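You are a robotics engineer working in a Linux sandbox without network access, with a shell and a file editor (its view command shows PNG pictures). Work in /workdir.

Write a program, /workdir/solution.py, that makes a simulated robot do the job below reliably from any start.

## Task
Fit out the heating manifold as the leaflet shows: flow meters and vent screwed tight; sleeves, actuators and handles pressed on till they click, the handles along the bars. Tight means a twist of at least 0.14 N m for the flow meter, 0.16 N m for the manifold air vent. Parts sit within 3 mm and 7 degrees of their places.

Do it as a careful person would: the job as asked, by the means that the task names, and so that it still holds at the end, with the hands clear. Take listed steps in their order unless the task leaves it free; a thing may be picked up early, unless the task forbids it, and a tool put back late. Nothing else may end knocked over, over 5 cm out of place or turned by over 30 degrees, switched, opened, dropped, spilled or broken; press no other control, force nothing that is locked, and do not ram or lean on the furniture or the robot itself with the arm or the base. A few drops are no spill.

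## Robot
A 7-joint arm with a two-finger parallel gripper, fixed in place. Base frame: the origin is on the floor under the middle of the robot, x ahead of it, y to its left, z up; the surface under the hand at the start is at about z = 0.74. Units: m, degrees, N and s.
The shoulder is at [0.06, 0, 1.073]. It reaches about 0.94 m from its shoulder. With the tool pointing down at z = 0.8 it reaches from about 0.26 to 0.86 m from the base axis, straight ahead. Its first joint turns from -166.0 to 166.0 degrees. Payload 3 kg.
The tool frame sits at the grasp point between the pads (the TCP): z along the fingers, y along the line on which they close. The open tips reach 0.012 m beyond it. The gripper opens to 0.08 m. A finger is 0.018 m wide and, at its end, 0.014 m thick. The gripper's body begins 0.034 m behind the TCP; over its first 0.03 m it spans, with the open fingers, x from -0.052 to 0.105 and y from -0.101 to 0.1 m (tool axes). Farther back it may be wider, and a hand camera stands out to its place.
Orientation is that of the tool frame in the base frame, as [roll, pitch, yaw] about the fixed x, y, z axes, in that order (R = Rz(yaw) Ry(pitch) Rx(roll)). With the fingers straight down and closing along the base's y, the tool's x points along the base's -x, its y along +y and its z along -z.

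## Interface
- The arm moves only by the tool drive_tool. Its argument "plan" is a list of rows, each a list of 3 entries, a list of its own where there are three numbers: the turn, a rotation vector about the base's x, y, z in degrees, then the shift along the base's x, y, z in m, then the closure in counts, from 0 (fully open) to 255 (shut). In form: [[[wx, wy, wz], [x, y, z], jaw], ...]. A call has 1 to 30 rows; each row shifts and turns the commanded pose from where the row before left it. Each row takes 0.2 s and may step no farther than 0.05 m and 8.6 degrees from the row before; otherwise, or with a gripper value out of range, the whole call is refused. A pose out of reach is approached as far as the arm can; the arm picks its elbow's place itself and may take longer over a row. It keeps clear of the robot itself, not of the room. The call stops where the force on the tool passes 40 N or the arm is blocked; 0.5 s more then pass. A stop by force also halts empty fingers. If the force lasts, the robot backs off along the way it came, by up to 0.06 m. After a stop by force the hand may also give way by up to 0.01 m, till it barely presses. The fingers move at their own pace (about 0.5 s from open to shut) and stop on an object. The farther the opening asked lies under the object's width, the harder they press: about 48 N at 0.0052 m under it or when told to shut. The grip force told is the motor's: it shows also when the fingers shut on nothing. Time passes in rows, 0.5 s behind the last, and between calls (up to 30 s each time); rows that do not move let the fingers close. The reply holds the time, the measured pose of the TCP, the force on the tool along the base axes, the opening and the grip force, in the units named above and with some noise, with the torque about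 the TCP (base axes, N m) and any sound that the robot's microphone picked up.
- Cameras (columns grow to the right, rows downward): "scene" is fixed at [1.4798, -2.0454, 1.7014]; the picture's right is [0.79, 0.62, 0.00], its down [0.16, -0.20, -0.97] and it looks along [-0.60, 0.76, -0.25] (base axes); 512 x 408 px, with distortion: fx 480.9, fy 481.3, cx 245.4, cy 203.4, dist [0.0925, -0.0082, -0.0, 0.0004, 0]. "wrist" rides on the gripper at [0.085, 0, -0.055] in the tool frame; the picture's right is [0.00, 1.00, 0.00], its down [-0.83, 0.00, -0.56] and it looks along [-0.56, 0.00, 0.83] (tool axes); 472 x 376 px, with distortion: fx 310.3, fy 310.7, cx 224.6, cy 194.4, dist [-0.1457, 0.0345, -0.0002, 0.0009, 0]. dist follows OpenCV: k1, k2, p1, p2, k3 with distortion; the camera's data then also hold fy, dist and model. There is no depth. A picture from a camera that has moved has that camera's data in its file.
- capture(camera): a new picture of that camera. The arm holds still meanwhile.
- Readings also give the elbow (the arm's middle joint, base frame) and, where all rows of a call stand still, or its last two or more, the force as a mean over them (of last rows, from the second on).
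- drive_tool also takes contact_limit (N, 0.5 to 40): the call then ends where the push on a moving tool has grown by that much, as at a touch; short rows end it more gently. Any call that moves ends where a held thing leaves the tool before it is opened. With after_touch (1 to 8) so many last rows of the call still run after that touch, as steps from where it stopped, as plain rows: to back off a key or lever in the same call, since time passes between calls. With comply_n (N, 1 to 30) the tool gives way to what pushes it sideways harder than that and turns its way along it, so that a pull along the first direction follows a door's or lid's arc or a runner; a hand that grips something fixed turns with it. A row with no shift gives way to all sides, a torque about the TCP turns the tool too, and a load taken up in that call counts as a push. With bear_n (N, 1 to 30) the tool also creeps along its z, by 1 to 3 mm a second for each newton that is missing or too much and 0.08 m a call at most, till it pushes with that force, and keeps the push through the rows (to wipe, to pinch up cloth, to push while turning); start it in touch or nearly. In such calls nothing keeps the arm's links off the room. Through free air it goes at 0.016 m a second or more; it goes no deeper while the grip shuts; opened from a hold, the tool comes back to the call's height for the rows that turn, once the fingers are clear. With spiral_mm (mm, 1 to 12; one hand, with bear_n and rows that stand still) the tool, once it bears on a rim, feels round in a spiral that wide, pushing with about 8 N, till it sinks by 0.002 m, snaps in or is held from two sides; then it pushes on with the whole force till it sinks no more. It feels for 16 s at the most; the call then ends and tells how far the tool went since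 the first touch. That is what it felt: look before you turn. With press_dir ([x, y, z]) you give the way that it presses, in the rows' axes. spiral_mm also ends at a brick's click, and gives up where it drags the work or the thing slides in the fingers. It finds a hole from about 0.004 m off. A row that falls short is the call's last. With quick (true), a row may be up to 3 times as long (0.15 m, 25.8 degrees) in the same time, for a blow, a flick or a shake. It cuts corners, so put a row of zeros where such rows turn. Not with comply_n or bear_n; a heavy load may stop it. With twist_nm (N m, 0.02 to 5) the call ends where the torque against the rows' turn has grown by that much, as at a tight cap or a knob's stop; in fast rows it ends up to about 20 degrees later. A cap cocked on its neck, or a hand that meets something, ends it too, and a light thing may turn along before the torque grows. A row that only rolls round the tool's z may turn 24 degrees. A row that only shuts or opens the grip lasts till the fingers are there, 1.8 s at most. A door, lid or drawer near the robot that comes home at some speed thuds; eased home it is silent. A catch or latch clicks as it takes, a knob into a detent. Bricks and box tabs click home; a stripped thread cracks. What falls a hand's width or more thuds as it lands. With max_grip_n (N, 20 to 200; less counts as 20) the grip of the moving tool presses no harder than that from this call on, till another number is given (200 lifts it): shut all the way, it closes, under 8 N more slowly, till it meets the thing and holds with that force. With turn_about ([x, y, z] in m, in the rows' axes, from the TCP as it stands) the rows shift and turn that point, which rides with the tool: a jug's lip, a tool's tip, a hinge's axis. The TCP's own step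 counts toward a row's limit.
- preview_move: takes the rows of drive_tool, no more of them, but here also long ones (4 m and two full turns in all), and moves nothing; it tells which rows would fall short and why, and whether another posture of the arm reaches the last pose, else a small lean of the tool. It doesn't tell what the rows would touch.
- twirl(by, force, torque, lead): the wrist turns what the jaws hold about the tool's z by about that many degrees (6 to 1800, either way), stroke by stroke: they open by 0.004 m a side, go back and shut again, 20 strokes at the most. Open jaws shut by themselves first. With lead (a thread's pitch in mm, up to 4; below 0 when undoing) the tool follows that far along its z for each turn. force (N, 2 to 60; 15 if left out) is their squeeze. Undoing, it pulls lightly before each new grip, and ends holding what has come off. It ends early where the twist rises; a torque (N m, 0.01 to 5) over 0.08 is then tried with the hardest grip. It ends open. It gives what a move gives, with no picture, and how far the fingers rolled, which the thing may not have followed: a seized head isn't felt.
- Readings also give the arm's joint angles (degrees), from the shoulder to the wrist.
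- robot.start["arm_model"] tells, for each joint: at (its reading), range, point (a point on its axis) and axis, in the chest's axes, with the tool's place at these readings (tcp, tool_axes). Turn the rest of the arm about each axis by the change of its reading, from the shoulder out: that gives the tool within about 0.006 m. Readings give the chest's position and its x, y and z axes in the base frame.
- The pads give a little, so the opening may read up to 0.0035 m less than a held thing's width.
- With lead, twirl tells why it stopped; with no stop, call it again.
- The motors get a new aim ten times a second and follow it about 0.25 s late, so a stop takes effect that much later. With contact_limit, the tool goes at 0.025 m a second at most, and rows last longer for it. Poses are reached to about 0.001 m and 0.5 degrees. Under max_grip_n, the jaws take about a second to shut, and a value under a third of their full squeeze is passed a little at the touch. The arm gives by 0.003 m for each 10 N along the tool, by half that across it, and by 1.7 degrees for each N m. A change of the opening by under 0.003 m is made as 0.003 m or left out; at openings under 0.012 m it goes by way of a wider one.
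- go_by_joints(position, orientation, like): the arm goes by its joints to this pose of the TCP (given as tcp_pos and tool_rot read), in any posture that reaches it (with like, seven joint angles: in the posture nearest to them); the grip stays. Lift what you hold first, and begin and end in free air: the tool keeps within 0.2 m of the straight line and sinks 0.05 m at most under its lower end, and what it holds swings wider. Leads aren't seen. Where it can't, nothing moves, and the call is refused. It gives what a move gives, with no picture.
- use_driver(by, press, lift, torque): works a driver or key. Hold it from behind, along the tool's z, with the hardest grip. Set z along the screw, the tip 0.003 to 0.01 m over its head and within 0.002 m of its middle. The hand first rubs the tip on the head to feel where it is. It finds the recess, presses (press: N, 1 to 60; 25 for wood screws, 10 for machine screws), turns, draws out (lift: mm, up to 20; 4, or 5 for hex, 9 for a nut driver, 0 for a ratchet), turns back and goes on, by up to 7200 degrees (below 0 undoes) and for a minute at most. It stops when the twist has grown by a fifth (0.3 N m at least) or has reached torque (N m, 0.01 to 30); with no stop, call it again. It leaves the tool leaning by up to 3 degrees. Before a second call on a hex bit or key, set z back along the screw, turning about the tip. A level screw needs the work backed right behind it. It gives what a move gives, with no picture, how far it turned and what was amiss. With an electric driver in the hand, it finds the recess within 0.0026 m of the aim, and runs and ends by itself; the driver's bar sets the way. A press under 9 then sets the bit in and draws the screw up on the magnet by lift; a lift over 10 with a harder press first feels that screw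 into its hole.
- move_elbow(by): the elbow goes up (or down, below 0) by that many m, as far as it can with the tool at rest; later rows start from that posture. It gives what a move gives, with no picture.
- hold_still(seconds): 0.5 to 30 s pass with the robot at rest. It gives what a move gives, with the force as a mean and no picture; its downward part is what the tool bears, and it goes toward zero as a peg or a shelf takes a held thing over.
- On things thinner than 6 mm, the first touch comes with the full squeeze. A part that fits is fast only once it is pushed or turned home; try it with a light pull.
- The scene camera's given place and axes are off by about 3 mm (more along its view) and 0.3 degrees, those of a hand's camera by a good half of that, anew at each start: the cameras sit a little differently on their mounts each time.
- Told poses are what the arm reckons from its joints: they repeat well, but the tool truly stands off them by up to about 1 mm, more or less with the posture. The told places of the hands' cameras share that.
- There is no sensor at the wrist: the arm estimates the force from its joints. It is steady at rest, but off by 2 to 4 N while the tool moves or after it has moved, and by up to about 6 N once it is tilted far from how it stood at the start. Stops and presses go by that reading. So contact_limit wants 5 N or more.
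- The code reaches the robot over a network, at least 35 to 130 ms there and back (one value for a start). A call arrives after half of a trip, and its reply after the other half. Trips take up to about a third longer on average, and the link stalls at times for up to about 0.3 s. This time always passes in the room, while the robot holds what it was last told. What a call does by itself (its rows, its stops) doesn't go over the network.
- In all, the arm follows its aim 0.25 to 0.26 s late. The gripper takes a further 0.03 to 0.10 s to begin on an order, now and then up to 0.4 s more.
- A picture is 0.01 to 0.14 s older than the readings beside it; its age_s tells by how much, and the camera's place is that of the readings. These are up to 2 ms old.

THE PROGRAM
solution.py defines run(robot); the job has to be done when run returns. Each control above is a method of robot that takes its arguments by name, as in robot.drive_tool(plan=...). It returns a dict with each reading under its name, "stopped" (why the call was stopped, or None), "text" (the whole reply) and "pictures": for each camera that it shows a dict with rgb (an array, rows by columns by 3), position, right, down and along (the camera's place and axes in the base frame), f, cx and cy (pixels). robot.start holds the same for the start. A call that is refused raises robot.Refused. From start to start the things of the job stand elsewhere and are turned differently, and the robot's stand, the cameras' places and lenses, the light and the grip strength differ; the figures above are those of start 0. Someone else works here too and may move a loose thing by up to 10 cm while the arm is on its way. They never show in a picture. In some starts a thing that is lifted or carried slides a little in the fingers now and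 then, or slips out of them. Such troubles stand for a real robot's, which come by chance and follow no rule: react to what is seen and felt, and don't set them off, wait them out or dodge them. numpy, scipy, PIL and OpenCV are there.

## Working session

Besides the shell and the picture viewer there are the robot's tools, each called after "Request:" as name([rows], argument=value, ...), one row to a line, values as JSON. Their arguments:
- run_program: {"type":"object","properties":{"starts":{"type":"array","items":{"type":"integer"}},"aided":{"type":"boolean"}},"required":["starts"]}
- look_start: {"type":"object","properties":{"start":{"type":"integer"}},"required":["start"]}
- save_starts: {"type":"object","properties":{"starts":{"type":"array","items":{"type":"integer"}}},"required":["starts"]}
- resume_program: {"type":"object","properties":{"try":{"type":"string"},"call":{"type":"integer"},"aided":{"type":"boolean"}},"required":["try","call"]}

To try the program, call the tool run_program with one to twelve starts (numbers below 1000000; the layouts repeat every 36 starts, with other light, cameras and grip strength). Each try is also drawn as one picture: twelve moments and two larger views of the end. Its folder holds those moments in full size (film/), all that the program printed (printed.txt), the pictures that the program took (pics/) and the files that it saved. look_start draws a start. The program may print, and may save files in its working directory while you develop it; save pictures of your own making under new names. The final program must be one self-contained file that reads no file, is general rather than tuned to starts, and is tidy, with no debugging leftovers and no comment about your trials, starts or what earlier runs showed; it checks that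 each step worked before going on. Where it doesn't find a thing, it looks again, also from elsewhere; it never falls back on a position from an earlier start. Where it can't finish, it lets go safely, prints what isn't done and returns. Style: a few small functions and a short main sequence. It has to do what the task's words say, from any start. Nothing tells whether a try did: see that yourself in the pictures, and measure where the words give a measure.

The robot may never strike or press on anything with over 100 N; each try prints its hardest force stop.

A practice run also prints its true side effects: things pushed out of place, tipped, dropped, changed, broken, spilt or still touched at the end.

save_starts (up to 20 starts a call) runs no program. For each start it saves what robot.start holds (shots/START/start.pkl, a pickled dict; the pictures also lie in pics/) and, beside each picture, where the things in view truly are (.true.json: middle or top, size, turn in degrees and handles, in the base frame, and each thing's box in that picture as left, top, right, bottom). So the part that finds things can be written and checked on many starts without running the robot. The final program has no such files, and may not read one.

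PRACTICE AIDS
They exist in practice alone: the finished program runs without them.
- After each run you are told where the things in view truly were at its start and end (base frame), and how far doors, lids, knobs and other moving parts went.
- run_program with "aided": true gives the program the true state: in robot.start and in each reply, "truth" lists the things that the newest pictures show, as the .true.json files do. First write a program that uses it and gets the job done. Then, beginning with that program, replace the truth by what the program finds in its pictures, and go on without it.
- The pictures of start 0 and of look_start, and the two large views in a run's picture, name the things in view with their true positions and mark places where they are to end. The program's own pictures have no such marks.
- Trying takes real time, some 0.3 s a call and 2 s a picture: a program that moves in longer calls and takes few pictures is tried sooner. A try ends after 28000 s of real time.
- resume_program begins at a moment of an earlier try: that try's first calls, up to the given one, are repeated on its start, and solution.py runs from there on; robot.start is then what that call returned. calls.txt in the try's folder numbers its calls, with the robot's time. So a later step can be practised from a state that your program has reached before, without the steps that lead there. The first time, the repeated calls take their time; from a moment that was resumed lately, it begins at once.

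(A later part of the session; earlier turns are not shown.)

```bash
cd /workdir && ls -la . src dev && wc -l src/* && cat src/a_head.py src/b_shapes.py
```

```text
.:
total 80
drwxr-xr-x  8 agent agent  4096 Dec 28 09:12 .
drwxr-xr-x 22 root  root   4096 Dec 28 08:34 ..
drwxr-xr-x  2 agent agent  4096 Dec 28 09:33 dev
drwxr-xr-x  2 agent agent  4096 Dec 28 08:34 pics
drwxr-xr-x 18 agent agent  4096 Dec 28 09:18 runs
drwxr-xr-x 22 agent agent  4096 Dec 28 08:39 shots
-rw-r--r--  1 agent agent 47030 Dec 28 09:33 solution.py
drwxr-xr-x  2 agent agent  4096 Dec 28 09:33 src
drwxr-xr-x  3 agent agent  4096 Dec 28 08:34 start0

dev:
total 60
drwxr-xr-x 2 agent agent 4096 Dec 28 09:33 .
drwxr-xr-x 8 agent agent 4096 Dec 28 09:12 ..
-rw-r--r-- 1 agent agent 2369 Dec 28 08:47 base.py
-rw-r--r-- 1 agent agent  419 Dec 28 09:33 build.py
-rw-r--r-- 1 agent agent 2656 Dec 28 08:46 cam.py
-rw-r--r-- 1 agent agent  757 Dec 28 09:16 lay.py
-rw-r--r-- 1 agent agent 1698 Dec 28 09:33 lib.py
-rw-r--r-- 1 agent agent 1177 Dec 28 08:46 meas.py
-rw-r--r-- 1 agent agent  374 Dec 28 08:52 sh.py
-rw-r--r-- 1 agent agent  711 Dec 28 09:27 t.py
-rw-r--r-- 1 agent agent  784 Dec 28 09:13 t1.py
-rw-r--r-- 1 agent agent  741 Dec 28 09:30 t2.py
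-rw-r--r-- 1 agent agent  736 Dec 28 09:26 t3.py
-rw-r--r-- 1 agent agent 2895 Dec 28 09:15 t4.py
-rw-r--r-- 1 agent agent 1897 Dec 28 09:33 tplan.py

src:
total 64
drwxr-xr-x 2 agent agent  4096 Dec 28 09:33 .
drwxr-xr-x 8 agent agent  4096 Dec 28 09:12 ..
-rw-r--r-- 1 agent agent  2057 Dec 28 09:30 a_head.py
-rw-r--r-- 1 agent agent  8354 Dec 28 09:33 b_shapes.py
-rw-r--r-- 1 agent agent 11625 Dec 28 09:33 c_vision.py
-rw-r--r-- 1 agent agent  4017 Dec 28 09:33 d_plan.py
-rw-r--r-- 1 agent agent  3371 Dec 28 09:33 e_arm.py
-rw-r--r-- 1 agent agent 14744 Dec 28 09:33 f_job.py
-rw-r--r-- 1 agent agent  2862 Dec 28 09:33 z_dev.py
   86 src/a_head.py
  164 src/b_shapes.py
  209 src/c_vision.py
   93 src/d_plan.py
   87 src/e_arm.py
  319 src/f_job.py
   50 src/z_dev.py
 1008 total
"""Fit out the heating manifold as its leaflet shows, guided by the wrist camera.

Lengths are in mm and angles in degrees; a pose is a 4 x 4 matrix in the base frame.
"""
from dataclasses import dataclass
from functools import lru_cache
from itertools import product

import cv2
import numpy as np
from numpy.linalg import inv, norm
from scipy.optimize import least_squares
from scipy.spatial import ConvexHull
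from scipy.spatial.transform import Rotation

BENCH = 740
SHOULDER = np.array([60, 0, 1073])


class Mishap(Exception):
    """A step did not work out."""


# ---------------------------------------------------------------- poses

def shift(x=0.0, y=0.0, z=0.0):
    pose = np.eye(4)
    pose[:3, 3] = x, y, z
    return pose


def turn(x=0.0, y=0.0, z=0.0):
    pose = np.eye(4)
    pose[:3, :3] = cv2.Rodrigues(np.radians([float(x), y, z]))[0]
    return pose


def nudge(six):
    return shift(*six[:3]) @ turn(*six[3:])


def apply(pose, points):
    return np.asarray(points, float) @ pose[:3, :3].T + pose[:3, 3]


def place_of(pose):
    return pose[:3, 3].copy()


def yaw_of(pose):
    return np.degrees(np.arctan2(-pose[0, 1], pose[1, 1]))


def lean_of(pose):
    return np.degrees(np.arccos(np.clip(pose[2, 2], -1, 1)))


def apart(a, b):
    return norm(a[:2, 3] - b[:2, 3])


def wrap(angle, period=360):
    return (angle + period / 2) % period - period / 2


def unit(vectors):
    return vectors / (norm(vectors, axis=-1, keepdims=True) + 1e-9)


def stance(place, yaw, tilt=0.0):
    """A tool pose with level jaws: the camera looks towards yaw, and tilt swings the fingers that way."""
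    return shift(*place) @ turn(z=yaw) @ turn(y=180 - tilt)


def tilt_of(tool):
    fingers = (turn(z=-yaw_of(tool)) @ tool)[:3, 2]
    return np.degrees(np.arctan2(fingers[0], -fingers[2]))


def bearing(tool):
    return np.degrees(np.arctan2(tool[1, 3] - SHOULDER[1], tool[0, 3] - SHOULDER[0]))


def twist_of(tool):
    """How far the wrist is turned from the middle of its range."""
    return wrap(yaw_of(tool) - bearing(tool) - 45)


# ---------------------------------------------------------------- shapes

class Solid:
    """A convex piece of a thing, with points along its edges."""

    def __init__(self, colour, corners):
        self.colour, self.corners = colour, np.asarray(corners, float)
        hull = ConvexHull(self.corners)
        self.planes = np.unique(hull.equations.round(5), axis=0)
        edges = []
        for face, side in product(range(len(hull.simplices)), range(3)):
            other = hull.neighbors[face, side]
            normals = hull.equations[[face, other], :3]
            if other > face and normals[0] @ normals[1] < 0.9999:
                a, b = self.corners[np.delete(hull.simplices[face], side)]
                count = max(1, round(norm(b - a) / 2))
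                edges += [[a + (b - a) * (k + 0.5) / count, unit(b - a), *normals] for k in range(count)]
        self.edges = np.array(edges)

    def outside(self, points):
        """How far each point lies beyond each face."""
        return points @ self.planes[:, :3].T + self.planes[:, 3]

    def hides(self, points, eye, margin):
        rate = (eye - points) @ self.planes[:, :3].T + 1e-9
        reach = (margin - self.outside(points)) / rate
        return np.where(rate < 0, reach, 0).max(axis=1) < np.where(rate > 0, reach, 1).min(axis=1)

    def skin(self, step=5):
        """Points spread over the surface."""
        spans = zip(self.corners.min(axis=0), self.corners.max(axis=0))
        grid = np.array(list(product(*[np.linspace(a, b, int((b - a) / step) + 2) for a, b in spans])))
        depth = self.outside(grid).max(axis=1)
        return np.r_[grid[(depth < 0.01) & (depth > 1 - step)], self.edges[::2, 0], self.corners]


def lathe(colour, *rings, at=np.eye(4), sides=32):
    """The solid spanned by rings, each (radius, height)."""
    angle = np.arange(sides) * 2 * np.pi / sides
    return Solid(colour, apply(at, [[r * np.cos(a), r * np.sin(a), z] for r, z in rings for a in angle]))


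def loft(colour, *levels):
    """The solid spanned by rectangles, each (x range, y range, z)."""
    return Solid(colour, [(x, y, z) for xs, ys, z in levels for x in xs for y in ys])


def corners_of(solids, pose):
    return apply(pose, np.concatenate([solid.corners for solid in solids]))


def outline(solids, eye):
    """Points and directions of the creases and contours that show from the eye."""
    solids = [solid for solid in solids if solid.colour != 'clear']
    edges = np.concatenate([solid.edges for solid in solids])
    facing = np.einsum('nij,nj->ni', edges[:, 2:], eye - edges[:, 0]) > 0
    crease = (edges[:, 2] * edges[:, 3]).sum(axis=1) < 0.88
    edges = edges[(facing[:, 0] != facing[:, 1]) | (crease & facing[:, 0])]
    for solid in solids:
        edges = edges[~solid.hides(edges[:, 0], eye, -0.15)]
    return edges[:, 0], edges[:, 1]


@lru_cache
def fingers(opening):
    """The fingers in the tool's frame."""
    def span(side, inner, outer):
        return side * (opening / 2 + inner), side * (opening / 2 + outer)
    return [loft('plain', *[((-half, half), span(side, inner, outer), z) for half, inner, outer, z in levels])
            for side in (-1, 1)
            for levels in ([(9, 0, 14, 12), (9.5, 0, 15.5, -8)], [(9.5, 3, 16, -7), (11, 6, 29, -34)])]


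PALM = [loft('plain', ((-17, 17), (-101, 101), -33), ((-26, 26), (-104, 104), -60), ((-33, 33), (-104, 104), -100)),
        loft('plain', ((-53, 0), (-25, 25), -44), ((-53, 0), (-25, 25), -100)),
        loft('plain', ((72, 98), (-15, 15), -47), ((66, 107), (-15, 15), -58), ((66, 107), (-15, 15), -90)),
        loft('plain', ((0, 70), (-15, 15), -66), ((0, 70), (-15, 15), -100)),
        lathe('plain', (50, -100), (55, -260), sides=12)]


@dataclass(eq=False)
class Kind:
    """A sort of part; its origin is on its axis, at the face that it sits on."""
    name: str
    solids: list
    width: float    # between the pads
    grips: tuple    # heights on the axis to hold it at, the best first
    period: int     # a turn that leaves it looking the same, 0 if it is round
    level: float    # height of its seat over the bench
    entry: float    # how far above its seat it meets the fitting
    torque: float = 0.0     # N m to screw it tight with
    clicks: bool = False


def thermometer(colour):
    solids = [lathe('plain', (3.8, -15), (3.8, 0)), lathe(colour, (19.5, 0), (19.5, 12.3), (18.3, 13.3)),
              lathe('white', (14.2, 13.2), (14.2, 13.4))]
    return Kind(f'{colour} thermometer', solids, 38, (15, 18), 0, 92, 15)


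def handle(colour):
    wing = [(6, 0), (17, 0), (27.7, 8), (27.7, 21.7), (17.5, 21.7), (6, 12)]
    solids = [Solid(colour, [(side * x, y, z) for x, z in wing for y in (-4.5, 4.5)]) for side in (-1, 1)]
    solids.append(lathe(colour, (9.7, 0), (9.7, 14.8), (8.3, 16)))
    return Kind(f'{colour} handle', solids, 19.4, (15, 18), 180, 84, 8, clicks=True)


INSERT = Kind('valve insert', [
    lathe('brass', (8, -15), (8, 0)), lathe('brass', (11.7, 0), (11.7, 10), at=turn(z=30), sides=6),
    lathe('brass', (5, 10), (5, 16)), lathe('plain', (1.8, 16), (1.8, 21), sides=16)], 20, (15, 17), 60, 92, 15)
METER = Kind('flow meter', [
    lathe('brass', (8, -12), (8, 0)), lathe('black', (12.4, 0), (12.4, 12.3)), lathe('clear', (7, 12.3), (7, 50)),
    lathe('plain', (4.9, 40), (4.9, 42.5))], 14, (29, 37, 46), 0, 92, 12, torque=0.24)
VENT = Kind('air vent', [
    lathe('brass', (8, -12), (8, 0)), lathe('plain', (11, 0), (11, 6), sides=6),
    lathe('brass', (13, 6), (16, 9), (16, 36)), lathe('brass', (16.7, 36), (16.7, 42), (15, 43.5)),
    lathe('black', (4.9, 43.5), (4.9, 52.7))], 34, (30, 38, 46), 0, 92, 12, torque=0.26)
SLEEVE = Kind('sleeve', [
    lathe('red', (16.7, 0), (16.7, 29.7)), lathe('black', (7.4, 29.6), (7.4, 29.8))],
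    33, (32,), 0, 80, 35, clicks=True)
ACTUATOR = Kind('actuator', [
    lathe('black', (17.5, 0), (17.5, 9)), lathe('plain', (20.5, 9), (20.5, 48.5)),
    lathe('white', (20.5, 48.5), (16.5, 53.5)), lathe('blue', (8.5, 53.5), (8.5, 54.7))],
    40.5, (35, 44), 0, 80, 24, clicks=True)
DIALS = {colour: thermometer(colour) for colour in ('red', 'blue')}
HANDLES = {colour: handle(colour) for colour in ('red', 'blue')}

# The board's frame lies on its top, at its middle hole.
BOARD = [loft('wood', ((-100, 100), (-100, 100), -18), ((-100, 100), (-100, 100), 0))]
HOLE = [lathe('black', (8, -0.2), (8, 0))]
HOLES = [(kind, shift(x, y)) for (y, x), kind in zip(product((-68, 0, 68), repeat=2),
                                                     [INSERT] * 3 + [METER] * 3 + [*DIALS.values(), VENT])]

# The manifold's frame lies on the bench under its middle; x runs from the valves to the vent.
FLOW, RETURN = -52, 52
PORTS, POCKET, STEM, END = (55, 0, -55), -112, -175, 113


def bar(y, colour):
    """One bar's body, and the fittings on it whose edges can be measured."""
    along = shift(0, y, 60) @ turn(y=90)
    body = [loft('white', ((-131, 131), (y - 16, y + 16), 44), ((-131, 131), (y - 16, y + 16), 76)),
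            lathe('brass', (17, -213), (17, -131), at=along, sides=12),
            lathe('brass', (19.5, -213), (19.5, -200), at=along, sides=12),
            lathe(colour, (17.2, -161), (17.2, -153), at=along, sides=12),
            lathe('brass', (10, 76), (10, 82), at=shift(END, y), sides=12)]
    fittings = [lathe('brass', (8.8, 74), (8.8, 83.8), at=shift(STEM, y)),
                lathe('white', (4, 83.8), (4, 92), at=shift(STEM, y), sides=20)]
    fittings += [lathe('brass', (16.3, 76), (16.3, 79.3), at=shift(x, y)) for x in PORTS]
    for x, outer, inner in [(POCKET, 8.8, 5.8)] + [(x, 12.8, 9.6) for x in PORTS + (END,) * (y == FLOW)]:
        fittings += [lathe('brass', (outer, 76), (outer, 92), at=shift(x, y)),
                     lathe('plain', (inner, 91.9), (inner, 92.1), at=shift(x, y))]
    return body, fittings


BODY, FITTINGS = (sum(pieces, []) for pieces in zip(bar(FLOW, 'red'), bar(RETURN, 'blue')))

# The leaflet's steps in their order: what goes where on the manifold.
LEAFLET = ([(INSERT, x, RETURN) for x in PORTS] + [(METER, x, FLOW) for x in PORTS] + [(VENT, END, FLOW)]
           + [(SLEEVE, x, FLOW) for x in PORTS] + [(ACTUATOR, x, RETURN) for x in PORTS]
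           + [(DIALS['blue'], POCKET, RETURN), (DIALS['red'], POCKET, FLOW)]
           + [(HANDLES['blue'], STEM, RETURN), (HANDLES['red'], STEM, FLOW)])
```

```bash
cd /workdir && cat src/c_vision.py src/d_plan.py
```

```text
# ---------------------------------------------------------------- seeing

def ramp(value, low, high):
    return np.clip((value - low) / (high - low), 0, 1)


def sample(image, pixels):
    pixels = np.clip(pixels, -9, 9999).astype(np.float32)
    return cv2.remap(image, pixels[..., 0], pixels[..., 1], cv2.INTER_LINEAR)


def wood_tone(picture):
    """The bench's colour in an overview, which stands for the light and the camera's cast."""
    tone = np.log(picture['rgb'].reshape(-1, 3) + 8.0)
    yellow = tone[:, 0] - tone[:, 2]
    return np.median(tone[(yellow > 0.25) & (yellow < 1.1) & (tone[:, 1] > np.median(tone[:, 1]))], axis=0)


def colours_of(picture, wood):
    """How much each pixel looks like each colour, from 0 to 1."""
    red, green, blue = np.moveaxis(np.log(cv2.GaussianBlur(picture['rgb'], (3, 3), 0.6) + 8.0) - wood, 2, 0)
    warm, yellow, light = red - green, green - blue, np.maximum(np.maximum(red, green), blue)
    return {'red': ramp(warm - 0.7 * yellow, 0.35, 0.7) * ramp(light, -2.4, -1.9),
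            'blue': ramp(-warm - yellow, 0.85, 1.2) * ramp(light, -2.0, -1.5),
            'brass': ramp(yellow - 0.5 * np.abs(warm), 0.12, 0.35) * ramp(light, -2.4, -1.9),
            'white': ramp(-warm - yellow, 0.2, 0.4) * ramp(-warm - yellow, 1.2, 0.85) * ramp(light, -1.2, -0.7),
            'black': ramp(light, -0.7, -1.2)}


class View:
    """A wrist picture with its camera; things are the known (solids, pose), whose colours are blanked out."""

    def __init__(self, picture, mount, wood, things):
        self.lens, self.things = picture, things
        self.told = np.eye(4)
        self.told[:3] = np.transpose([picture['right'], picture['down'], picture['along'], picture['position'] * 1000])
        self.pose = self.told @ nudge(mount)
        self.tone = np.log(picture['rgb'] + np.float32(14))
        self.slopes = [cv2.Sobel(cv2.GaussianBlur(self.tone, (0, 0), 0.8), -1, k, 1 - k) / 4 for k in (1, 0)]
        free = np.ones(self.tone.shape[:2], np.float32)
        for solid, pose in [(solid, pose) for solids, pose in things for solid in solids if solid.colour != 'wood']:
            cv2.fillConvexPoly(free, cv2.convexHull(np.int32(self.project(apply(pose, solid.corners)))), 0)
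        free = cv2.erode(free, np.ones((5, 5)))
        self.colours = {name: np.float32(image * free) for name, image in colours_of(picture, wood).items()}

    @property
    def eye(self):
        return place_of(self.pose)

    def project(self, points, camera=None):
        local = apply(inv(self.pose if camera is None else camera), points)
        flat = np.clip(local[..., :2] / np.maximum(local[..., 2:], 1), -2, 2)
        x, y, square = flat[..., 0], flat[..., 1], (flat ** 2).sum(axis=-1)
        lens = self.lens
        k1, k2, p1, p2, k3 = lens['dist']
        bend = 1 + square * (k1 + square * (k2 + square * k3))
        return np.stack([lens['cx'] + lens['f'] * (x * bend + 2 * p1 * x * y + p2 * (square + 2 * x * x)),
                         lens['cy'] + lens['fy'] * (y * bend + 2 * p2 * x * y + p1 * (square + 2 * y * y))], axis=-1)

    def cast(self, points, z):
        """Where the lines of sight through the points meet the level z."""
        return self.eye[:2] + (points[:, :2] - self.eye[:2]) * (z - self.eye[2]) / (points[:, 2:] - self.eye[2])

    def edges(self, solids, pose):
        """The points of a thing's outline that should be in sight, and the way across it in the picture."""
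        points, tangents = outline(solids, apply(inv(pose), self.eye))
        pixels = self.project(apply(pose, points))
        along = unit(self.project(apply(pose, points + 0.2 * tangents)) - pixels)
        shown = np.flatnonzero((pixels > 6).all(axis=1) & (pixels < np.array(self.tone.shape[1::-1]) - 7).all(axis=1))
        for others, at in self.things:
            if others is solids and apart(at, pose) < 15:
                continue
            for solid in others:
                shown = shown[~solid.hides(apply(inv(at) @ pose, points[shown]), apply(inv(at), self.eye), 0.7)]
        if len(shown) < 12:
            raise Mishap('out of sight')
        return points[shown], along[shown, ::-1] * [1, -1]


def pattern(view, things, centre, level, cell):
    """Weights for each colour, on a plan at that level round the centre, that match the look of the things."""
    pieces = [(solid.colour, apply(pose, solid.corners)) for solids, pose in things for solid in solids]
    pieces.sort(key=lambda piece: piece[1][:, 2].max())
    hulls = [(view.cast(corners, level) - centre) / cell for _, corners in pieces]
    half = int(max(np.abs(hull).max() for hull in hulls)) + 6
    labels = np.zeros((2 * half + 1,) * 2, np.uint8)
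    for k, hull in enumerate(hulls):
        if pieces[k][0] != 'clear':
            cv2.fillConvexPoly(labels, cv2.convexHull(np.int32((hull + half) * 16)), k + 1, shift=4)
    colours = np.array([''] + [colour for colour, _ in pieces])[labels]
    masks = {name: colours == name for name in view.colours if (colours == name).any()}
    halo = (cv2.dilate(labels, np.ones((9, 9))) > 0) & (labels == 0)
    total = sum(np.sqrt(mask.sum()) for mask in masks.values())
    return {name: (mask / mask.sum() - halo / halo.sum()) * np.sqrt(mask.sum()) / total for name, mask in masks.items()}


def scan(view, things, attitudes, centre, span, cell, count=1):
    """The best (score, pose) matches by colour within span of the centre, over the given attitudes."""
    corners = np.concatenate([corners_of(solids, attitudes[0] @ pose) for solids, pose in things])
    level, size = np.percentile(corners[:, 2], 80), norm(corners[:, :2], axis=1).max() + 10
    steps = np.arange(-int((span + size) / cell), int((span + size) / cell) + 1) * cell
    x, y = np.meshgrid(centre[0] + steps, centre[1] + steps)
    pixels = view.project(np.dstack([x, y, np.full_like(x, level)]))
    plans = {name: sample(image, pixels) for name, image in view.colours.items()}
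    scores = []
    for attitude in attitudes:
        placed = [(solids, shift(*centre[:2]) @ attitude @ pose) for solids, pose in things]
        scores.append(sum(cv2.filter2D(plans[name], -1, np.float32(weights), borderType=cv2.BORDER_CONSTANT)
                          for name, weights in pattern(view, placed, centre[:2], level, cell).items()))
    scores = np.where(np.hypot(x - centre[0], y - centre[1]) > span, -1, scores)
    found = []
    for _ in range(count):
        k, row, column = np.unravel_index(scores.argmax(), scores.shape)
        found.append((scores[k, row, column], shift(x[row, column], y[row, column]) @ attitudes[k]))
        scores[:, np.hypot(x - x[row, column], y - y[row, column]) < 22] = -1
    return found


def contrast(view, solids, poses):
    """For each of these like poses, how much of the thing's outline the picture bears out, from 0 to 1."""
    points, across = view.edges(solids, poses[0])
    every = len(points) // 400 + 1
    pixels = view.project(points[::every] @ np.swapaxes(poses[:, :3, :3], 1, 2) + poses[:, None, :3, 3])
    (u, v), (du, dv) = across[::every].T[..., None], [sample(slope, pixels) for slope in view.slopes]
    strength = np.maximum(norm(du * u + dv * v, axis=2) - 2 * norm(du * v - dv * u, axis=2), 0)
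    return (strength / (strength + 0.12)).mean(axis=1)


def trace(view, solids, pose, reach):
    """The outline's points, the picture's edges found within reach pixels of them, the ways across and the weights."""
    points, across = view.edges(solids, pose)
    pixels, offsets = view.project(apply(pose, points)), np.arange(-reach - 1, reach + 1.01, 0.25)
    lines = pixels[:, None] + offsets[:, None] * across[:, None]
    profiles = sum(sample(view.tone, lines + side * across[:, None, ::-1] * [1, -1]) for side in (-1.5, -0.5, 0.5, 1.5))
    slope, middles = norm(profiles[:, 6:] - profiles[:, :-6], axis=2) / 4, offsets[4:-4]
    peaks = slope[:, 1:-1] * (slope[:, 1:-1] >= np.maximum(slope[:, :-2], slope[:, 2:]))
    best = (peaks * np.exp(-(middles / reach) ** 2)).argmax(axis=1)
    strength = peaks[np.arange(len(points)), best]
    return points, pixels + middles[best, None] * across, across, strength / (strength + 0.15)


def misfit(view, traced, pose, camera=None):
    """The outline's distances from the edges found, in pixels, with far ones made to count for little."""
    points, found, across, weight = traced
    errors = ((view.project(apply(pose, points), camera) - found) * across).sum(axis=1)
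    return weight * np.sign(errors) * np.sqrt(0.5 * np.log1p(errors ** 2 / 0.5))


def budge(pose, six, frame):
    """The pose after a shift along and a turn about the frame's axes."""
    return frame @ nudge(six) @ inv(frame) @ pose


def refine(view, solids, pose, frame, stiffness):
    """Fit a pose to the edges; stiffness holds back each of the six ways to budge it."""
    six = np.zeros(6)
    for reach in (3, 2, 1.5):
        traced = trace(view, solids, budge(pose, six, frame), reach)
        six = least_squares(lambda six: np.r_[misfit(view, traced, budge(pose, six, frame)), six * stiffness],
                            six, method='lm', max_nfev=60).x
    return budge(pose, six, frame)


FLAT = (0.05, 0.05, 50, 50, 50, 0.05)


def locate(view, solids, pose, span, turns=(0,), frame=None, stiffness=FLAT):
    """(contrast, pose) of a thing that may have slid by span and turned in the frame's plane, by default the level."""
    frame = shift(*place_of(pose)) if frame is None else frame
    steps = np.linspace(0, span, int(span * 200 / norm(view.eye - place_of(pose))) + 2)
    offsets = np.array([shift(x, y) for x, y in product(np.r_[steps, -steps[1:]], repeat=2)])
    fits = []
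    for angle in turns:
        poses = frame @ offsets @ turn(z=angle) @ inv(frame) @ pose
        scores = contrast(view, solids, poses) - 0.002 * norm(offsets[:, :2, 3], axis=1)
        fits.append((scores.max(), poses[scores.argmax()]))
    fit = refine(view, solids, max(fits, key=lambda fit: fit[0])[1], frame, stiffness)
    return contrast(view, solids, fit[None])[0], fit


def calibrate(views, pose):
    """Fit the manifold's pose and the camera's true seat on the hand to close views from several sides."""
    fits = [locate(view, FITTINGS, pose, 8, (-1, 0, 1), stiffness=(0.05, 0.05, 0.5, 9, 9, 0.05)) for view in views]
    note('calibration', [round(float(fit[0]), 2) for fit in fits])  #DEV
    traces = [(view, trace(view, FITTINGS, fit, 1.5)) for view, (score, fit) in zip(views, fits) if score > 0.35]
    if len(traces) < 3:
        raise Mishap('the ports do not show clearly')
    stiffness = np.array([1, 1, 1, 10, 10, 10, 0.05, 0.05, 0.5, 500, 500, 0.05])

    def errors(guess):
        return np.concatenate([stiffness * guess] + [
            misfit(view, traced, pose @ nudge(guess[6:]), view.told @ nudge(guess[:6])) for view, traced in traces])

    pose = max(fits, key=lambda fit: fit[0])[1]
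    pose = shift(*place_of(pose)) @ turn(z=yaw_of(pose))
    guess = least_squares(errors, np.zeros(12), method='lm').x
    return pose @ nudge(guess[6:]), guess[:6]


def find_leaflet(view, manifold):
    """The leaning leaflet behind the board, as a wedge in the manifold's frame."""
    x, y = np.meshgrid(np.arange(-560, 0, 4.0), np.arange(100, 400, 4.0))
    points = np.dstack([x, y, 0 * x])
    paper = np.uint8(sample(view.colours['white'], view.project(apply(manifold, points))) > 0.4)
    paper = cv2.morphologyEx(paper, cv2.MORPH_CLOSE, np.ones((5, 5)))
    foot = points[cv2.morphologyEx(paper, cv2.MORPH_OPEN, np.ones((13, 13))) > 0]
    return [Solid('plain', np.r_[foot - (0, 10, 0), foot + (0, 160, 270)])] if len(foot) else []


# ---------------------------------------------------------------- planning

@dataclass(eq=False)
class Part:
    kind: Kind
    pose: np.ndarray


MARGINS = {9: 0, 5: 12, 2: 40}      # room left round the hand, and what it costs to have so little
TILTS = (0, -10, -20, -30, -40, -48, -55, 10, 20, 30, 40)


def wrist_of(tool):
    """Where the forearm ends."""
    flange = apply(tool, (0, 0, -207))
    back = SHOULDER - flange
    return flange + 88 * unit(back - tool[:3, 2] * (back @ tool[:3, 2]))


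def within_reach(tool):
    return 270 < norm(wrist_of(tool) - SHOULDER) < 715 and abs(twist_of(tool)) < 145


@lru_cache
def hand_points(opening):
    return np.concatenate([solid.skin() for solid in fingers(opening) + PALM])


BALL = 62 * unit(np.array(list(product(range(-6, 7), range(-6, 7), [-3]))))


class Terrain:
    """How high things stand, on a plan of the bench with a cell for each mm."""

    def __init__(self, things, manifold):
        self.corner = np.round(place_of(manifold)[:2]) - 650
        heights = np.full((1300, 1300), manifold[2, 3], np.float32)
        for solid, pose in [(solid, pose) for solids, pose in things for solid in solids]:
            cells = self.cells(apply(pose, solid.corners))
            box = tuple(slice(low, high + 1) for low, high in zip(cells.min(axis=0), cells.max(axis=0)))
            planes = solid.planes @ inv(pose)
            rise = np.where(np.abs(planes[:, 2]) < 1e-4, 1e-4, planes[:, 2])
            levels = -((np.moveaxis(np.mgrid[box], 0, 2) + self.corner) @ planes[:, :2].T + planes[:, 3]) / rise
            top, bottom = levels[..., rise > 0].min(axis=2), levels[..., rise < 0].max(axis=2)
            heights[box] = np.maximum(heights[box], np.where(top >= bottom, top, 0))
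        self.heights = {margin: cv2.dilate(heights, cv2.getStructuringElement(cv2.MORPH_ELLIPSE, (2 * margin + 1,) * 2))
                        for margin in MARGINS}

    def cells(self, points):
        return np.clip(np.round(points[:, :2] - self.corner).astype(int), 0, 1299)

    def under(self, points, margin):
        return (self.heights[margin][tuple(self.cells(points).T)] + 1.5 < points[:, 2]).all()

    def cost(self, tool, width):
        """(cost, opening) of coming straight down to this pose round a thing that wide; infinite if there is no way."""
        wrist = wrist_of(tool)
        arm = np.r_[BALL + wrist, BALL + wrist + 90 * unit(SHOULDER - wrist)]
        if within_reach(tool) and self.under(arm, 9):
            for margin, cost in MARGINS.items():
                opening = min(round(width + 5 + 1.5 * margin), 80)
                if self.under(apply(tool, hand_points(opening)), margin):
                    return cost + abs(twist_of(tool)) / 20 + max(norm(wrist - SHOULDER) - 690, 0), opening
        return np.inf, 80


def grasps(part):
    """(cost, tool pose) of the ways to hold a part, the cheapest first."""
    kind, axis, ways = part.kind, part.pose[:3, 2], []
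    if abs(axis[2]) < 0.9:
        yaws = np.degrees(np.arctan2(axis[1], axis[0])) + np.array([0, 180])
    else:
        yaws = yaw_of(part.pose) * bool(kind.period) + np.arange(0, 360, kind.period or 10)
    for yaw, tilt, grip, short in product(yaws, TILTS, kind.grips, (0, kind.width / 6)):
        if tilt or not short:
            middle = apply(part.pose, (0, 0, grip)) - turn(z=yaw)[:3, 0] * short * np.sign(tilt)
            cost = 100 * bool(tilt) + abs(tilt) + grip - kind.grips[0] + 25 * bool(short)
            ways.append((cost, stance(middle, yaw, tilt)))
    return sorted(ways, key=lambda way: way[0])


def cheapest(terrain, ways, width, accept=lambda tool: True):
    """(cost, tool pose, opening) of the best of these ways, given as (cost, tool pose) in rising order."""
    best = np.inf, None, 80
    for cost, tool in ways:
        if cost >= best[0]:
            break
        extra, opening = terrain.cost(tool, width)
        if cost + extra < best[0] and accept(tool):
            best = cost + extra, tool, opening
    return best
```

```bash
cd /workdir && cat src/e_arm.py src/f_job.py src/z_dev.py
```

```text
# ---------------------------------------------------------------- moving

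CRUISE = BENCH + 230
SHUT = 255


def between(start, goal, step=45):
    """Poses along a straight line, with the wrist turning the way round that its range allows."""
    swing = twist_of(goal) - twist_of(start) + wrap(bearing(goal) - bearing(start))
    dip, way = tilt_of(goal) - tilt_of(start), place_of(goal) - place_of(start)
    count = int(max(norm(way) / step, np.hypot(swing, dip) / 7.5)) + 1
    return [stance(place_of(start) + way * k / count, yaw_of(start) + swing * k / count, tilt_of(start) + dip * k / count)
            for k in range(1, count)] + [goal]


def raised(tool, level):
    return shift(z=max(level - tool[2, 3], 0)) @ tool


class Arm:
    """The robot, spoken to in poses."""

    def __init__(self, robot):
        self.robot, self.reply, self.jaw, self.clicked = robot, robot.start, 0, False
        if 'tcp_pos' not in self.reply: self.call('hold_still', seconds=0.5)  #DEV

    @property
    def pose(self):
        pose = shift(*np.multiply(self.reply['tcp_pos'], 1000))
        pose[:3, :3] = Rotation.from_euler('xyz', self.reply['tool_rot'], degrees=True).as_matrix()
        return pose

    @property
    def opening(self):
        return self.reply['opening'] * 1000

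    def call(self, control, **arguments):
        """Gives why the call was stopped, if it was."""
        self.reply = getattr(self.robot, control)(**arguments)
        self.clicked |= any(sound in str(self.reply.get('heard')) for sound in ('snap', 'click'))
        return self.reply['stopped']

    def follow(self, poses, **options):
        rows = [[Rotation.from_matrix(b[:3, :3] @ a[:3, :3].T).as_rotvec(degrees=True).tolist(),
                 ((b - a)[:3, 3] / 1000).tolist(), self.jaw] for a, b in zip([self.pose] + poses, poses)]
        for first in range(0, len(rows), 30):
            if self.call('drive_tool', plan=rows[first:first + 30], **options):
                break
        return self.reply['stopped']

    def stay(self, rows=1, **options):
        return self.follow([self.pose] * rows, **options)

    def move(self, *goals):
        """Go through free air, by straight lines."""
        stopped = self.follow(sum((between(a, b) for a, b in zip((self.pose,) + goals, goals)), []))
        if stopped or norm(place_of(self.pose) - place_of(goals[-1])) > 8:
            raise Mishap(stopped or 'the arm fell short')

    def travel(self, goal):
        """Go over everything on the bench."""
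        level = max(CRUISE, min(self.pose[2, 3], goal[2, 3]))
        self.move(raised(self.pose, level), raised(goal, level), goal)

    def rise(self, height):
        self.move(shift(z=height) @ self.pose)

    def steady(self, goal):
        """Work off what the joints' friction has left of the way."""
        for _ in range(4):
            if apart(self.pose, goal) > 0.35:
                self.follow([goal])

    def feel(self, goal):
        """Go slowly till the first touch; gives how far above the goal that came."""
        self.follow(between(self.pose, goal, 4), contact_limit=7)
        return self.pose[2, 3] - goal[2, 3]

    def spread(self, opening):
        """Ask for this opening from the next move on."""
        self.jaw = round(SHUT * max(1 - opening / 80, 0))

    def grip(self):
        self.jaw = SHUT
        self.stay(max_grip_n=45)


# ---------------------------------------------------------------- the job

CAMERA = shift(85, 0, -55) @ turn(y=-34.2)      # on the hand; its z is the line of sight
LOOKOUTS = [(-370, -30), (200, 0), (0, -130), (20, 130), (330, -130), (300, 100), (-230, -150), (-200, 60)]
SPOTS = sorted(product(range(-120, 121, 60), (-180, -230)), key=lambda spot: abs(spot[0]) - spot[1])
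IN_HAND = (0.4, 0.4, 0.3, 0.5, 3, 0.3)


def vantage(target, yaw, tilt, distance):
    """The tool pose that has the camera look at the target from that far."""
    return stance(target, yaw, tilt) @ turn(y=-34.2) @ shift(z=-distance) @ inv(CAMERA)


class Job:
    """What is known of the bench, and the steps of the work."""

    def __init__(self, robot):
        self.arm = Arm(robot)
        self.mount, self.wood = np.zeros(6), None
        self.manifold, self.board, self.leaflet = None, None, []
        self.loose, self.fitted = [], []
        self.held = None        # a Part whose pose is in the tool's frame

    def things(self, without=None):
        things = [(BODY, self.manifold), (FITTINGS, self.manifold), (self.leaflet, self.manifold), (BOARD, self.board)]
        things += [(part.kind.solids, part.pose) for part in self.loose + self.fitted if part is not without]
        return [thing for thing in things if thing[1] is not None]

    def look(self):
        picture = self.arm.robot.capture(camera='wrist')['pictures']['wrist']
        if self.manifold is None:
            self.wood = wood_tone(picture)
        hand = [(fingers(round(self.arm.opening)), self.arm.pose)]
        if self.held:
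            hand.append((self.held.kind.solids, self.arm.pose @ self.held.pose))
        return View(picture, self.mount, self.wood, hand + self.things())

    def look_at(self, point, yaw, tilt, distance):
        """A picture of a point given in the manifold's frame."""
        self.arm.travel(vantage(apply(self.manifold, point), yaw_of(self.manifold) + yaw, tilt, distance))
        return self.look()

    # ------------------------------------------------------------ finding

    def find_manifold(self):
        attitudes = [shift(z=BENCH) @ turn(z=yaw) for yaw in range(0, 360, 5)]
        for side in (25, -15, 55, 5, 80, -45):
            middle = turn(z=side)[:3, 0] * 610 + (SHOULDER[0], 0, BENCH)
            self.arm.travel(vantage(middle, side, -15, 560))
            view = self.look()
            score, pose = scan(view, [(BODY + FITTINGS, np.eye(4))], attitudes, middle, 300, 5)[0]
            note('manifold', side, score, pose)  #DEV
            if score > 0.28:
                score, pose = locate(view, FITTINGS, pose, 14, range(-4, 5))
                note('manifold', score, pose)  #DEV
                if score > 0.3:
                    return pose
        raise Mishap('the manifold is not to be seen')

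    def measure_manifold(self):
        self.manifold = self.find_manifold()
        views = [self.look_at((x, 0, 92), yaw, tilt, 185) for x, yaw, tilt in
                 ((-20, 0, 0), (-50, 90, 0), (0, 90, -30), (-70, 180, 0), (30, 180, 0))]
        self.manifold, self.mount = calibrate(views, self.manifold)
        note('measured', self.manifold, self.mount)  #DEV

    def missing(self):
        """The kinds of the parts that are still needed and have not been found, each as often as it lacks."""
        kinds = [kind for kind, _, _ in LEAFLET]
        for part in self.loose + self.fitted:
            kinds.remove(part.kind)
        return kinds

    def find_board(self, view):
        needed = self.missing()
        things = [(kind.solids if kind in needed else HOLE, hole) for kind, hole in HOLES]
        attitudes = [shift(z=self.manifold[2, 3] + 18) @ turn(z=yaw) for yaw in range(0, 360, 3)]
        score, pose = scan(view, things, attitudes, view.eye, 220, 2.5)[0]
        note('board', score, pose)  #DEV
        if score > 0.2:
            self.board = pose
            view.things.append((BOARD, pose))
            for kind, hole in HOLES:
                if kind in self.missing():
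                    self.consider(view, kind, pose @ hole)

    def consider(self, view, kind, pose):
        """Note a part of this kind if the picture shows one about there."""
        if any(apart(pose, part.pose) < 20 for part in self.loose):
            return
        try:
            score, pose = locate(view, kind.solids, pose, 6, turns_of(kind))
        except Mishap:
            return
        note('consider', kind.name, score, pose, truth=kind)  #DEV
        if score > 0.4:
            self.loose.append(Part(kind, pose))

    def find_loose(self, view, kind):
        level = self.manifold[2, 3] - corners_of(kind.solids, np.eye(4))[:, 2].min()
        attitudes = [shift(z=level) @ turn(z=yaw) for yaw in range(0, kind.period or 1, 12)]
        for score, pose in scan(view, [(kind.solids, np.eye(4))], attitudes, view.eye, 340, 2, 5):
            if score > 0.2 and kind in self.missing(): note('scan', kind.name, score, pose)  #DEV
            if score > 0.35 and kind in self.missing():
                self.consider(view, kind, pose)

    def survey(self):
        """Find the board and every part that is still to be fitted."""
        self.loose, self.board = [], None
        self.arm.spread(80)
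        for x, y in LOOKOUTS:
            view = self.look_at((x, y, 0), 180, -34.2, 420)
            self.leaflet = self.leaflet or find_leaflet(view, self.manifold)
            if self.board is None:
                self.find_board(view)
            for kind in dict.fromkeys(self.missing()):
                self.find_loose(view, kind)
            if not self.missing():
                return

    # ------------------------------------------------------------ taking

    def places(self, kind, held, seat):
        """(cost, tool pose) of the ways to put down a part so held: on its seat, or on the bench to take it anew."""
        goals = [seat]
        if seat is None or kind.clicks and lean_of(turn(y=180) @ held) > 9:
            lift = -corners_of(kind.solids, np.eye(4))[:, 2].min()
            goals = [self.manifold @ shift(x, y, lift) for x, y in SPOTS]
        ways = []
        for (rank, goal), yaw in product(enumerate(goals), range(0, 360, kind.period or 15)):
            tool = goal @ turn(z=yaw) @ inv(held)
            ways.append((rank + abs(wrap(yaw_of(tool) - yaw_of(goal), 180)) / 3, tool))
        return sorted(ways, key=lambda way: way[0])

    def plan(self, part, seat):
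        """(cost, tool pose, opening) of the best grasp from which the part can also be put down."""
        terrain, kind = Terrain(self.things(part), self.manifold), part.kind

        def leads_on(tool):
            return cheapest(terrain, self.places(kind, inv(tool) @ part.pose, seat), kind.width)[0] < np.inf

        return cheapest(terrain, grasps(part), kind.width, leads_on)

    def approach(self, part, seat):
        """Hover over the part till a close look and the planned grasp agree; gives that grasp."""
        tool = None
        for _ in range(4):
            seen_from = tool
            cost, tool, opening = self.plan(part, seat)
            if tool is None:
                break
            note('plan', part.kind.name, cost, tool, tilt_of(tool), opening)  #DEV
            self.arm.spread(opening)
            if seen_from is not None and abs(wrap(yaw_of(tool) - yaw_of(seen_from))) < 25 and apart(tool, seen_from) < 9:
                return tool
            self.arm.travel(shift(z=65) @ tool)
            score, part.pose = locate(self.look(), part.kind.solids, part.pose, 6, turns_of(part.kind))
            note('hover', score, part.pose, truth=part.kind)  #DEV
            if score < 0.35:
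                raise Mishap(f'the {part.kind.name} is no longer there')
        raise Mishap(f'there is no room to take the {part.kind.name}')

    def take(self, part, seat):
        arm, tool = self.arm, self.approach(part, seat)
        arm.move(shift(z=65) @ tool, shift(z=40) @ tool)
        arm.steady(shift(z=40) @ tool)
        if arm.feel(tool) > 3:
            raise Mishap(f'something is in the way of the {part.kind.name}')
        pose = inv(arm.pose) @ part.pose
        arm.grip()
        if not -4 < arm.opening - part.kind.width < 4:
            raise Mishap(f'the jaws missed the {part.kind.name}')
        self.loose.remove(part)
        self.held = Part(part.kind, shift(y=-pose[1, 3]) @ pose)
        arm.move(raised(arm.pose, CRUISE))

    # ------------------------------------------------------------ putting

    def see_held(self, view):
        """Correct the held part's pose for what it has slid between the pads."""
        kind, tool = self.held.kind, self.arm.pose
        if abs(self.arm.opening - kind.width) > 5:
            raise Mishap(f'the {kind.name} has slipped out')
        score, pose = locate(view, kind.solids, tool @ self.held.pose, 10, range(-12, 13, 4), tool @ turn(x=90), IN_HAND)
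        note('held', score, pose, 'slid', inv(tool) @ pose @ inv(self.held.pose), truth=kind)  #DEV
        if score > 0.25:
            self.held.pose = inv(tool) @ pose

    def carry(self, seat):
        """Bring the held part over its place and look; gives the pose that it is to take."""
        kind, terrain = self.held.kind, Terrain(self.things(), self.manifold)
        _, tool, _ = cheapest(terrain, self.places(kind, self.held.pose, seat), kind.width)
        if tool is None:
            raise Mishap(f'there is no room to put down the {kind.name}')
        goal = tool @ self.held.pose
        self.arm.travel(shift(z=kind.entry + 40) @ tool)
        view = self.look()
        self.see_held(view)
        if seat is not None and apart(goal, seat) < 1:
            manifold = refine(view, FITTINGS, self.manifold, seat, (1, 1, 2, 500, 500, 20))
            note('seat', contrast(view, FITTINGS, manifold[None])[0], inv(seat) @ manifold @ inv(self.manifold) @ seat)  #DEV
            goal = manifold @ inv(self.manifold) @ goal
        return goal

    def lower(self, goal):
        """Let the held part down to the goal, feeling round for the way in where it catches."""
        arm, kind = self.arm, self.held.kind
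        tool, slack = goal @ inv(self.held.pose), 8 if kind.torque else 3.5
        above = shift(z=kind.entry + 4) @ tool
        arm.move(raised(tool, arm.pose[2, 3]), above)
        arm.steady(above)
        for _ in range(4):
            gap = arm.feel(shift(z=tool[2, 3] - 2 - arm.pose[2, 3]) @ arm.pose) - 2
            note('gap', gap, arm.pose @ inv(tool), truth=kind)  #DEV
            if gap < slack:
                return
            arm.stay(3, bear_n=12, spiral_mm=4, press_dir=[0, 0, -1])
        raise Mishap(f'the {kind.name} does not go in')

    def let_go(self):
        part = Part(self.held.kind, self.arm.pose @ self.held.pose)
        self.arm.spread(self.arm.opening + 11)
        self.arm.stay()
        self.held = None
        return part

    def press(self):
        """Push the held part home till it clicks."""
        arm = self.arm
        for force in (20, 30, 30):
            if not arm.clicked:
                arm.stay(12, bear_n=force)
                note('press', force, arm.clicked, arm.pose @ self.held.pose, truth=self.held.kind)  #DEV
        if not arm.clicked:
            arm.follow(between(arm.pose, shift(z=-5) @ arm.pose, 0.5))
        if not arm.clicked:
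            raise Mishap(f'the {self.held.kind.name} does not click')

    def screw(self, kind, seat):
        arm = self.arm
        tool = stance(apply(seat, (0, 0, kind.grips[0] + 5)), yaw_of(seat) + 180)
        if abs(tilt_of(arm.pose)) > 5 or abs(wrap(yaw_of(arm.pose) - yaw_of(tool))) > 5:
            arm.travel(shift(z=45) @ tool)
        arm.feel(tool)
        for _ in range(4):
            stopped = arm.call('twirl', by=1800, force=20, torque=kind.torque, lead=1.5)
            note('twirl', stopped, arm.pose, truth=kind)  #DEV
            if stopped and 'torque asked' in stopped:
                return
        raise Mishap(f'the {kind.name} does not come tight')

    def check(self, part):
        """Look whether the part sits on its seat."""
        self.arm.spread(80)
        self.arm.rise(50)
        score, pose = locate(self.look(), part.kind.solids, part.pose, 2, turns_of(part.kind), None, (0.5, 0.5, 0.3, 1, 1, 0.05))
        note('check', score, inv(part.pose) @ pose, truth=part.kind)  #DEV

    def put(self, seat):
        """Put the held part on its seat and fasten it, or else down on the bench."""
        kind, arm = self.held.kind, self.arm
        goal = self.carry(seat)
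        arm.clicked = False
        self.lower(goal)
        if seat is None or apart(goal, seat) > 20:
            self.loose.append(Part(kind, goal))
            self.let_go()
            return
        if kind.clicks:
            self.press()
        self.let_go()
        if kind.torque:
            self.screw(kind, shift(*place_of(goal) - place_of(seat)) @ seat)
        arm.rise(25)
        part = Part(kind, shift(*place_of(seat) - place_of(goal)) @ goal)
        self.check(part)
        self.fitted.append(part)

    def choose(self, kind, seat):
        """The part to take next and its seat: the handiest of that kind, or else a neighbour to clear away."""
        parts = [part for part in self.loose if part.kind is kind]
        if not parts:
            raise Mishap(f'no {kind.name} is to be seen')
        costs = [self.plan(part, seat)[0] for part in parts]
        if min(costs) < np.inf:
            return parts[np.argmin(costs)], seat
        for other in sorted(self.loose, key=lambda other: apart(other.pose, parts[0].pose)):
            if other.kind.clicks and apart(other.pose, parts[0].pose) < 150 and self.plan(other, None)[0] < np.inf:
                return other, None
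        raise Mishap(f'there is no room to take the {kind.name}')

    def fit(self, kind, seat):
        done = len(self.fitted)
        for _ in range(8):
            part, place = self.choose(kind, seat)
            self.take(part, place)
            self.put(place)
            if len(self.fitted) > done:
                return
        raise Mishap(f'the {kind.name} could not be fitted')


def turns_of(kind):
    """The turns worth trying when a part is looked at again."""
    return {0: (0,), 60: range(-30, 30, 10), 180: range(-12, 13, 4)}[kind.period]


def run(robot):
    job = Job(robot)
    try:
        job.measure_manifold()
        job.survey()
        for kind, x, y in LEAFLET:
            job.fit(kind, job.manifold @ shift(x, y, kind.level))
    except (Mishap, robot.Refused) as trouble:
        print(f'Stopped: {trouble}. Not fitted:', ', '.join(kind.name for kind, _, _ in LEAFLET[len(job.fitted):]))
    job.arm.move(raised(job.arm.pose, CRUISE))


# ---- development logging
import json as _json, time as _time
_LOG = open('log.txt', 'w'); _STATE = {'truth': [], 'n': 0, 'pic': 0, 'clock': 0}
_NAMES = {'valve insert': 'valve insert', 'flow meter': 'flow meter', 'air vent': 'air vent', 'sleeve': 'sleeve', 'actuator': 'actuator',
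          'red thermometer': 'red thermometer', 'blue thermometer': 'blue thermometer', 'red handle': 'red butterfly', 'blue handle': 'blue butterfly'}
def _fmt(x):
    if isinstance(x, np.ndarray) and x.shape == (4, 4):
        if lean_of(x) < 12: return '<%.1f %.1f %.1f y%.1f l%.1f>' % (*x[:3, 3], yaw_of(x), lean_of(x))
        return '<%.1f %.1f %.1f y%.1f l%.0f>' % (*x[:3, 3], yaw_of(x), lean_of(x))
    if isinstance(x, np.ndarray): return str(np.round(x, 2).tolist())
    if isinstance(x, (float, np.floating)): return '%.2f' % x
    return str(x)
def note(*a, truth=None):
    s = ' '.join(_fmt(x) for x in a)
    if truth is not None and _STATE['truth'] and _STATE.get('fresh'):
        poses = [x for x in a if isinstance(x, np.ndarray) and x.shape == (4, 4) and x[2, 3] > 600]
        ts = [t for t in _STATE['truth'] if _NAMES[truth.name] in t['name']]
        if poses and ts:
            c = corners_of(truth.solids, np.eye(4))[:, 2]; mid = apply(poses[0], (0, 0, (c.min() + c.max()) / 2))
            t = min(ts, key=lambda t: norm(np.array(t['centre']) * 1000 - mid))
            s += ' | err %s yaw %s tilt %s' % (np.round(mid - np.array(t['centre']) * 1000, 1).tolist(), t['yaw'], t['tilt'])
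    _LOG.write('# ' + s + '\n'); _LOG.flush()
class _Proxy:
    def __init__(s, r): s._r = r; s.start = r.start; s.Refused = r.Refused
    def __getattr__(s, name):
        def f(**kw):
            r = getattr(s._r, name)(**kw); _STATE['n'] += 1
            _STATE['fresh'] = name == 'capture'
            k = {a: (len(b) if a == 'plan' else b) for a, b in kw.items()}
            if name == 'capture':
                _STATE['truth'] = r.get('truth') or []
                _LOG.write('%d capture\n' % _STATE['n'])
                if _STATE['truth']: _LOG.write('T %s\n' % _json.dumps(_STATE['truth']))
            else:
                _STATE['clock'] = r.get('clock')
                skip = ('chest', 'elbow', 'joints allow', 'tcp_pos', 'tool_rot', 'clock', 'wrist_torque', 'stops so far')
                _LOG.write('%d %s %s t=%s p=%s r=%s %s\n' % (_STATE['n'], name, k, r.get('clock'), np.round(np.array(r['tcp_pos']) * 1000, 1).tolist(), r['tool_rot'],
                           ' | '.join(l for l in r['text'].split('\n') if not l.startswith(skip))))
            _LOG.flush()
            return r
        return f
_run = run
def run(robot):
    t = _time.time()
    try: _run(_Proxy(robot))
    except Exception:
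        import traceback; traceback.print_exc(); _LOG.write(traceback.format_exc())
    print('real %.0f s' % (_time.time() - t)); _LOG.close()
```

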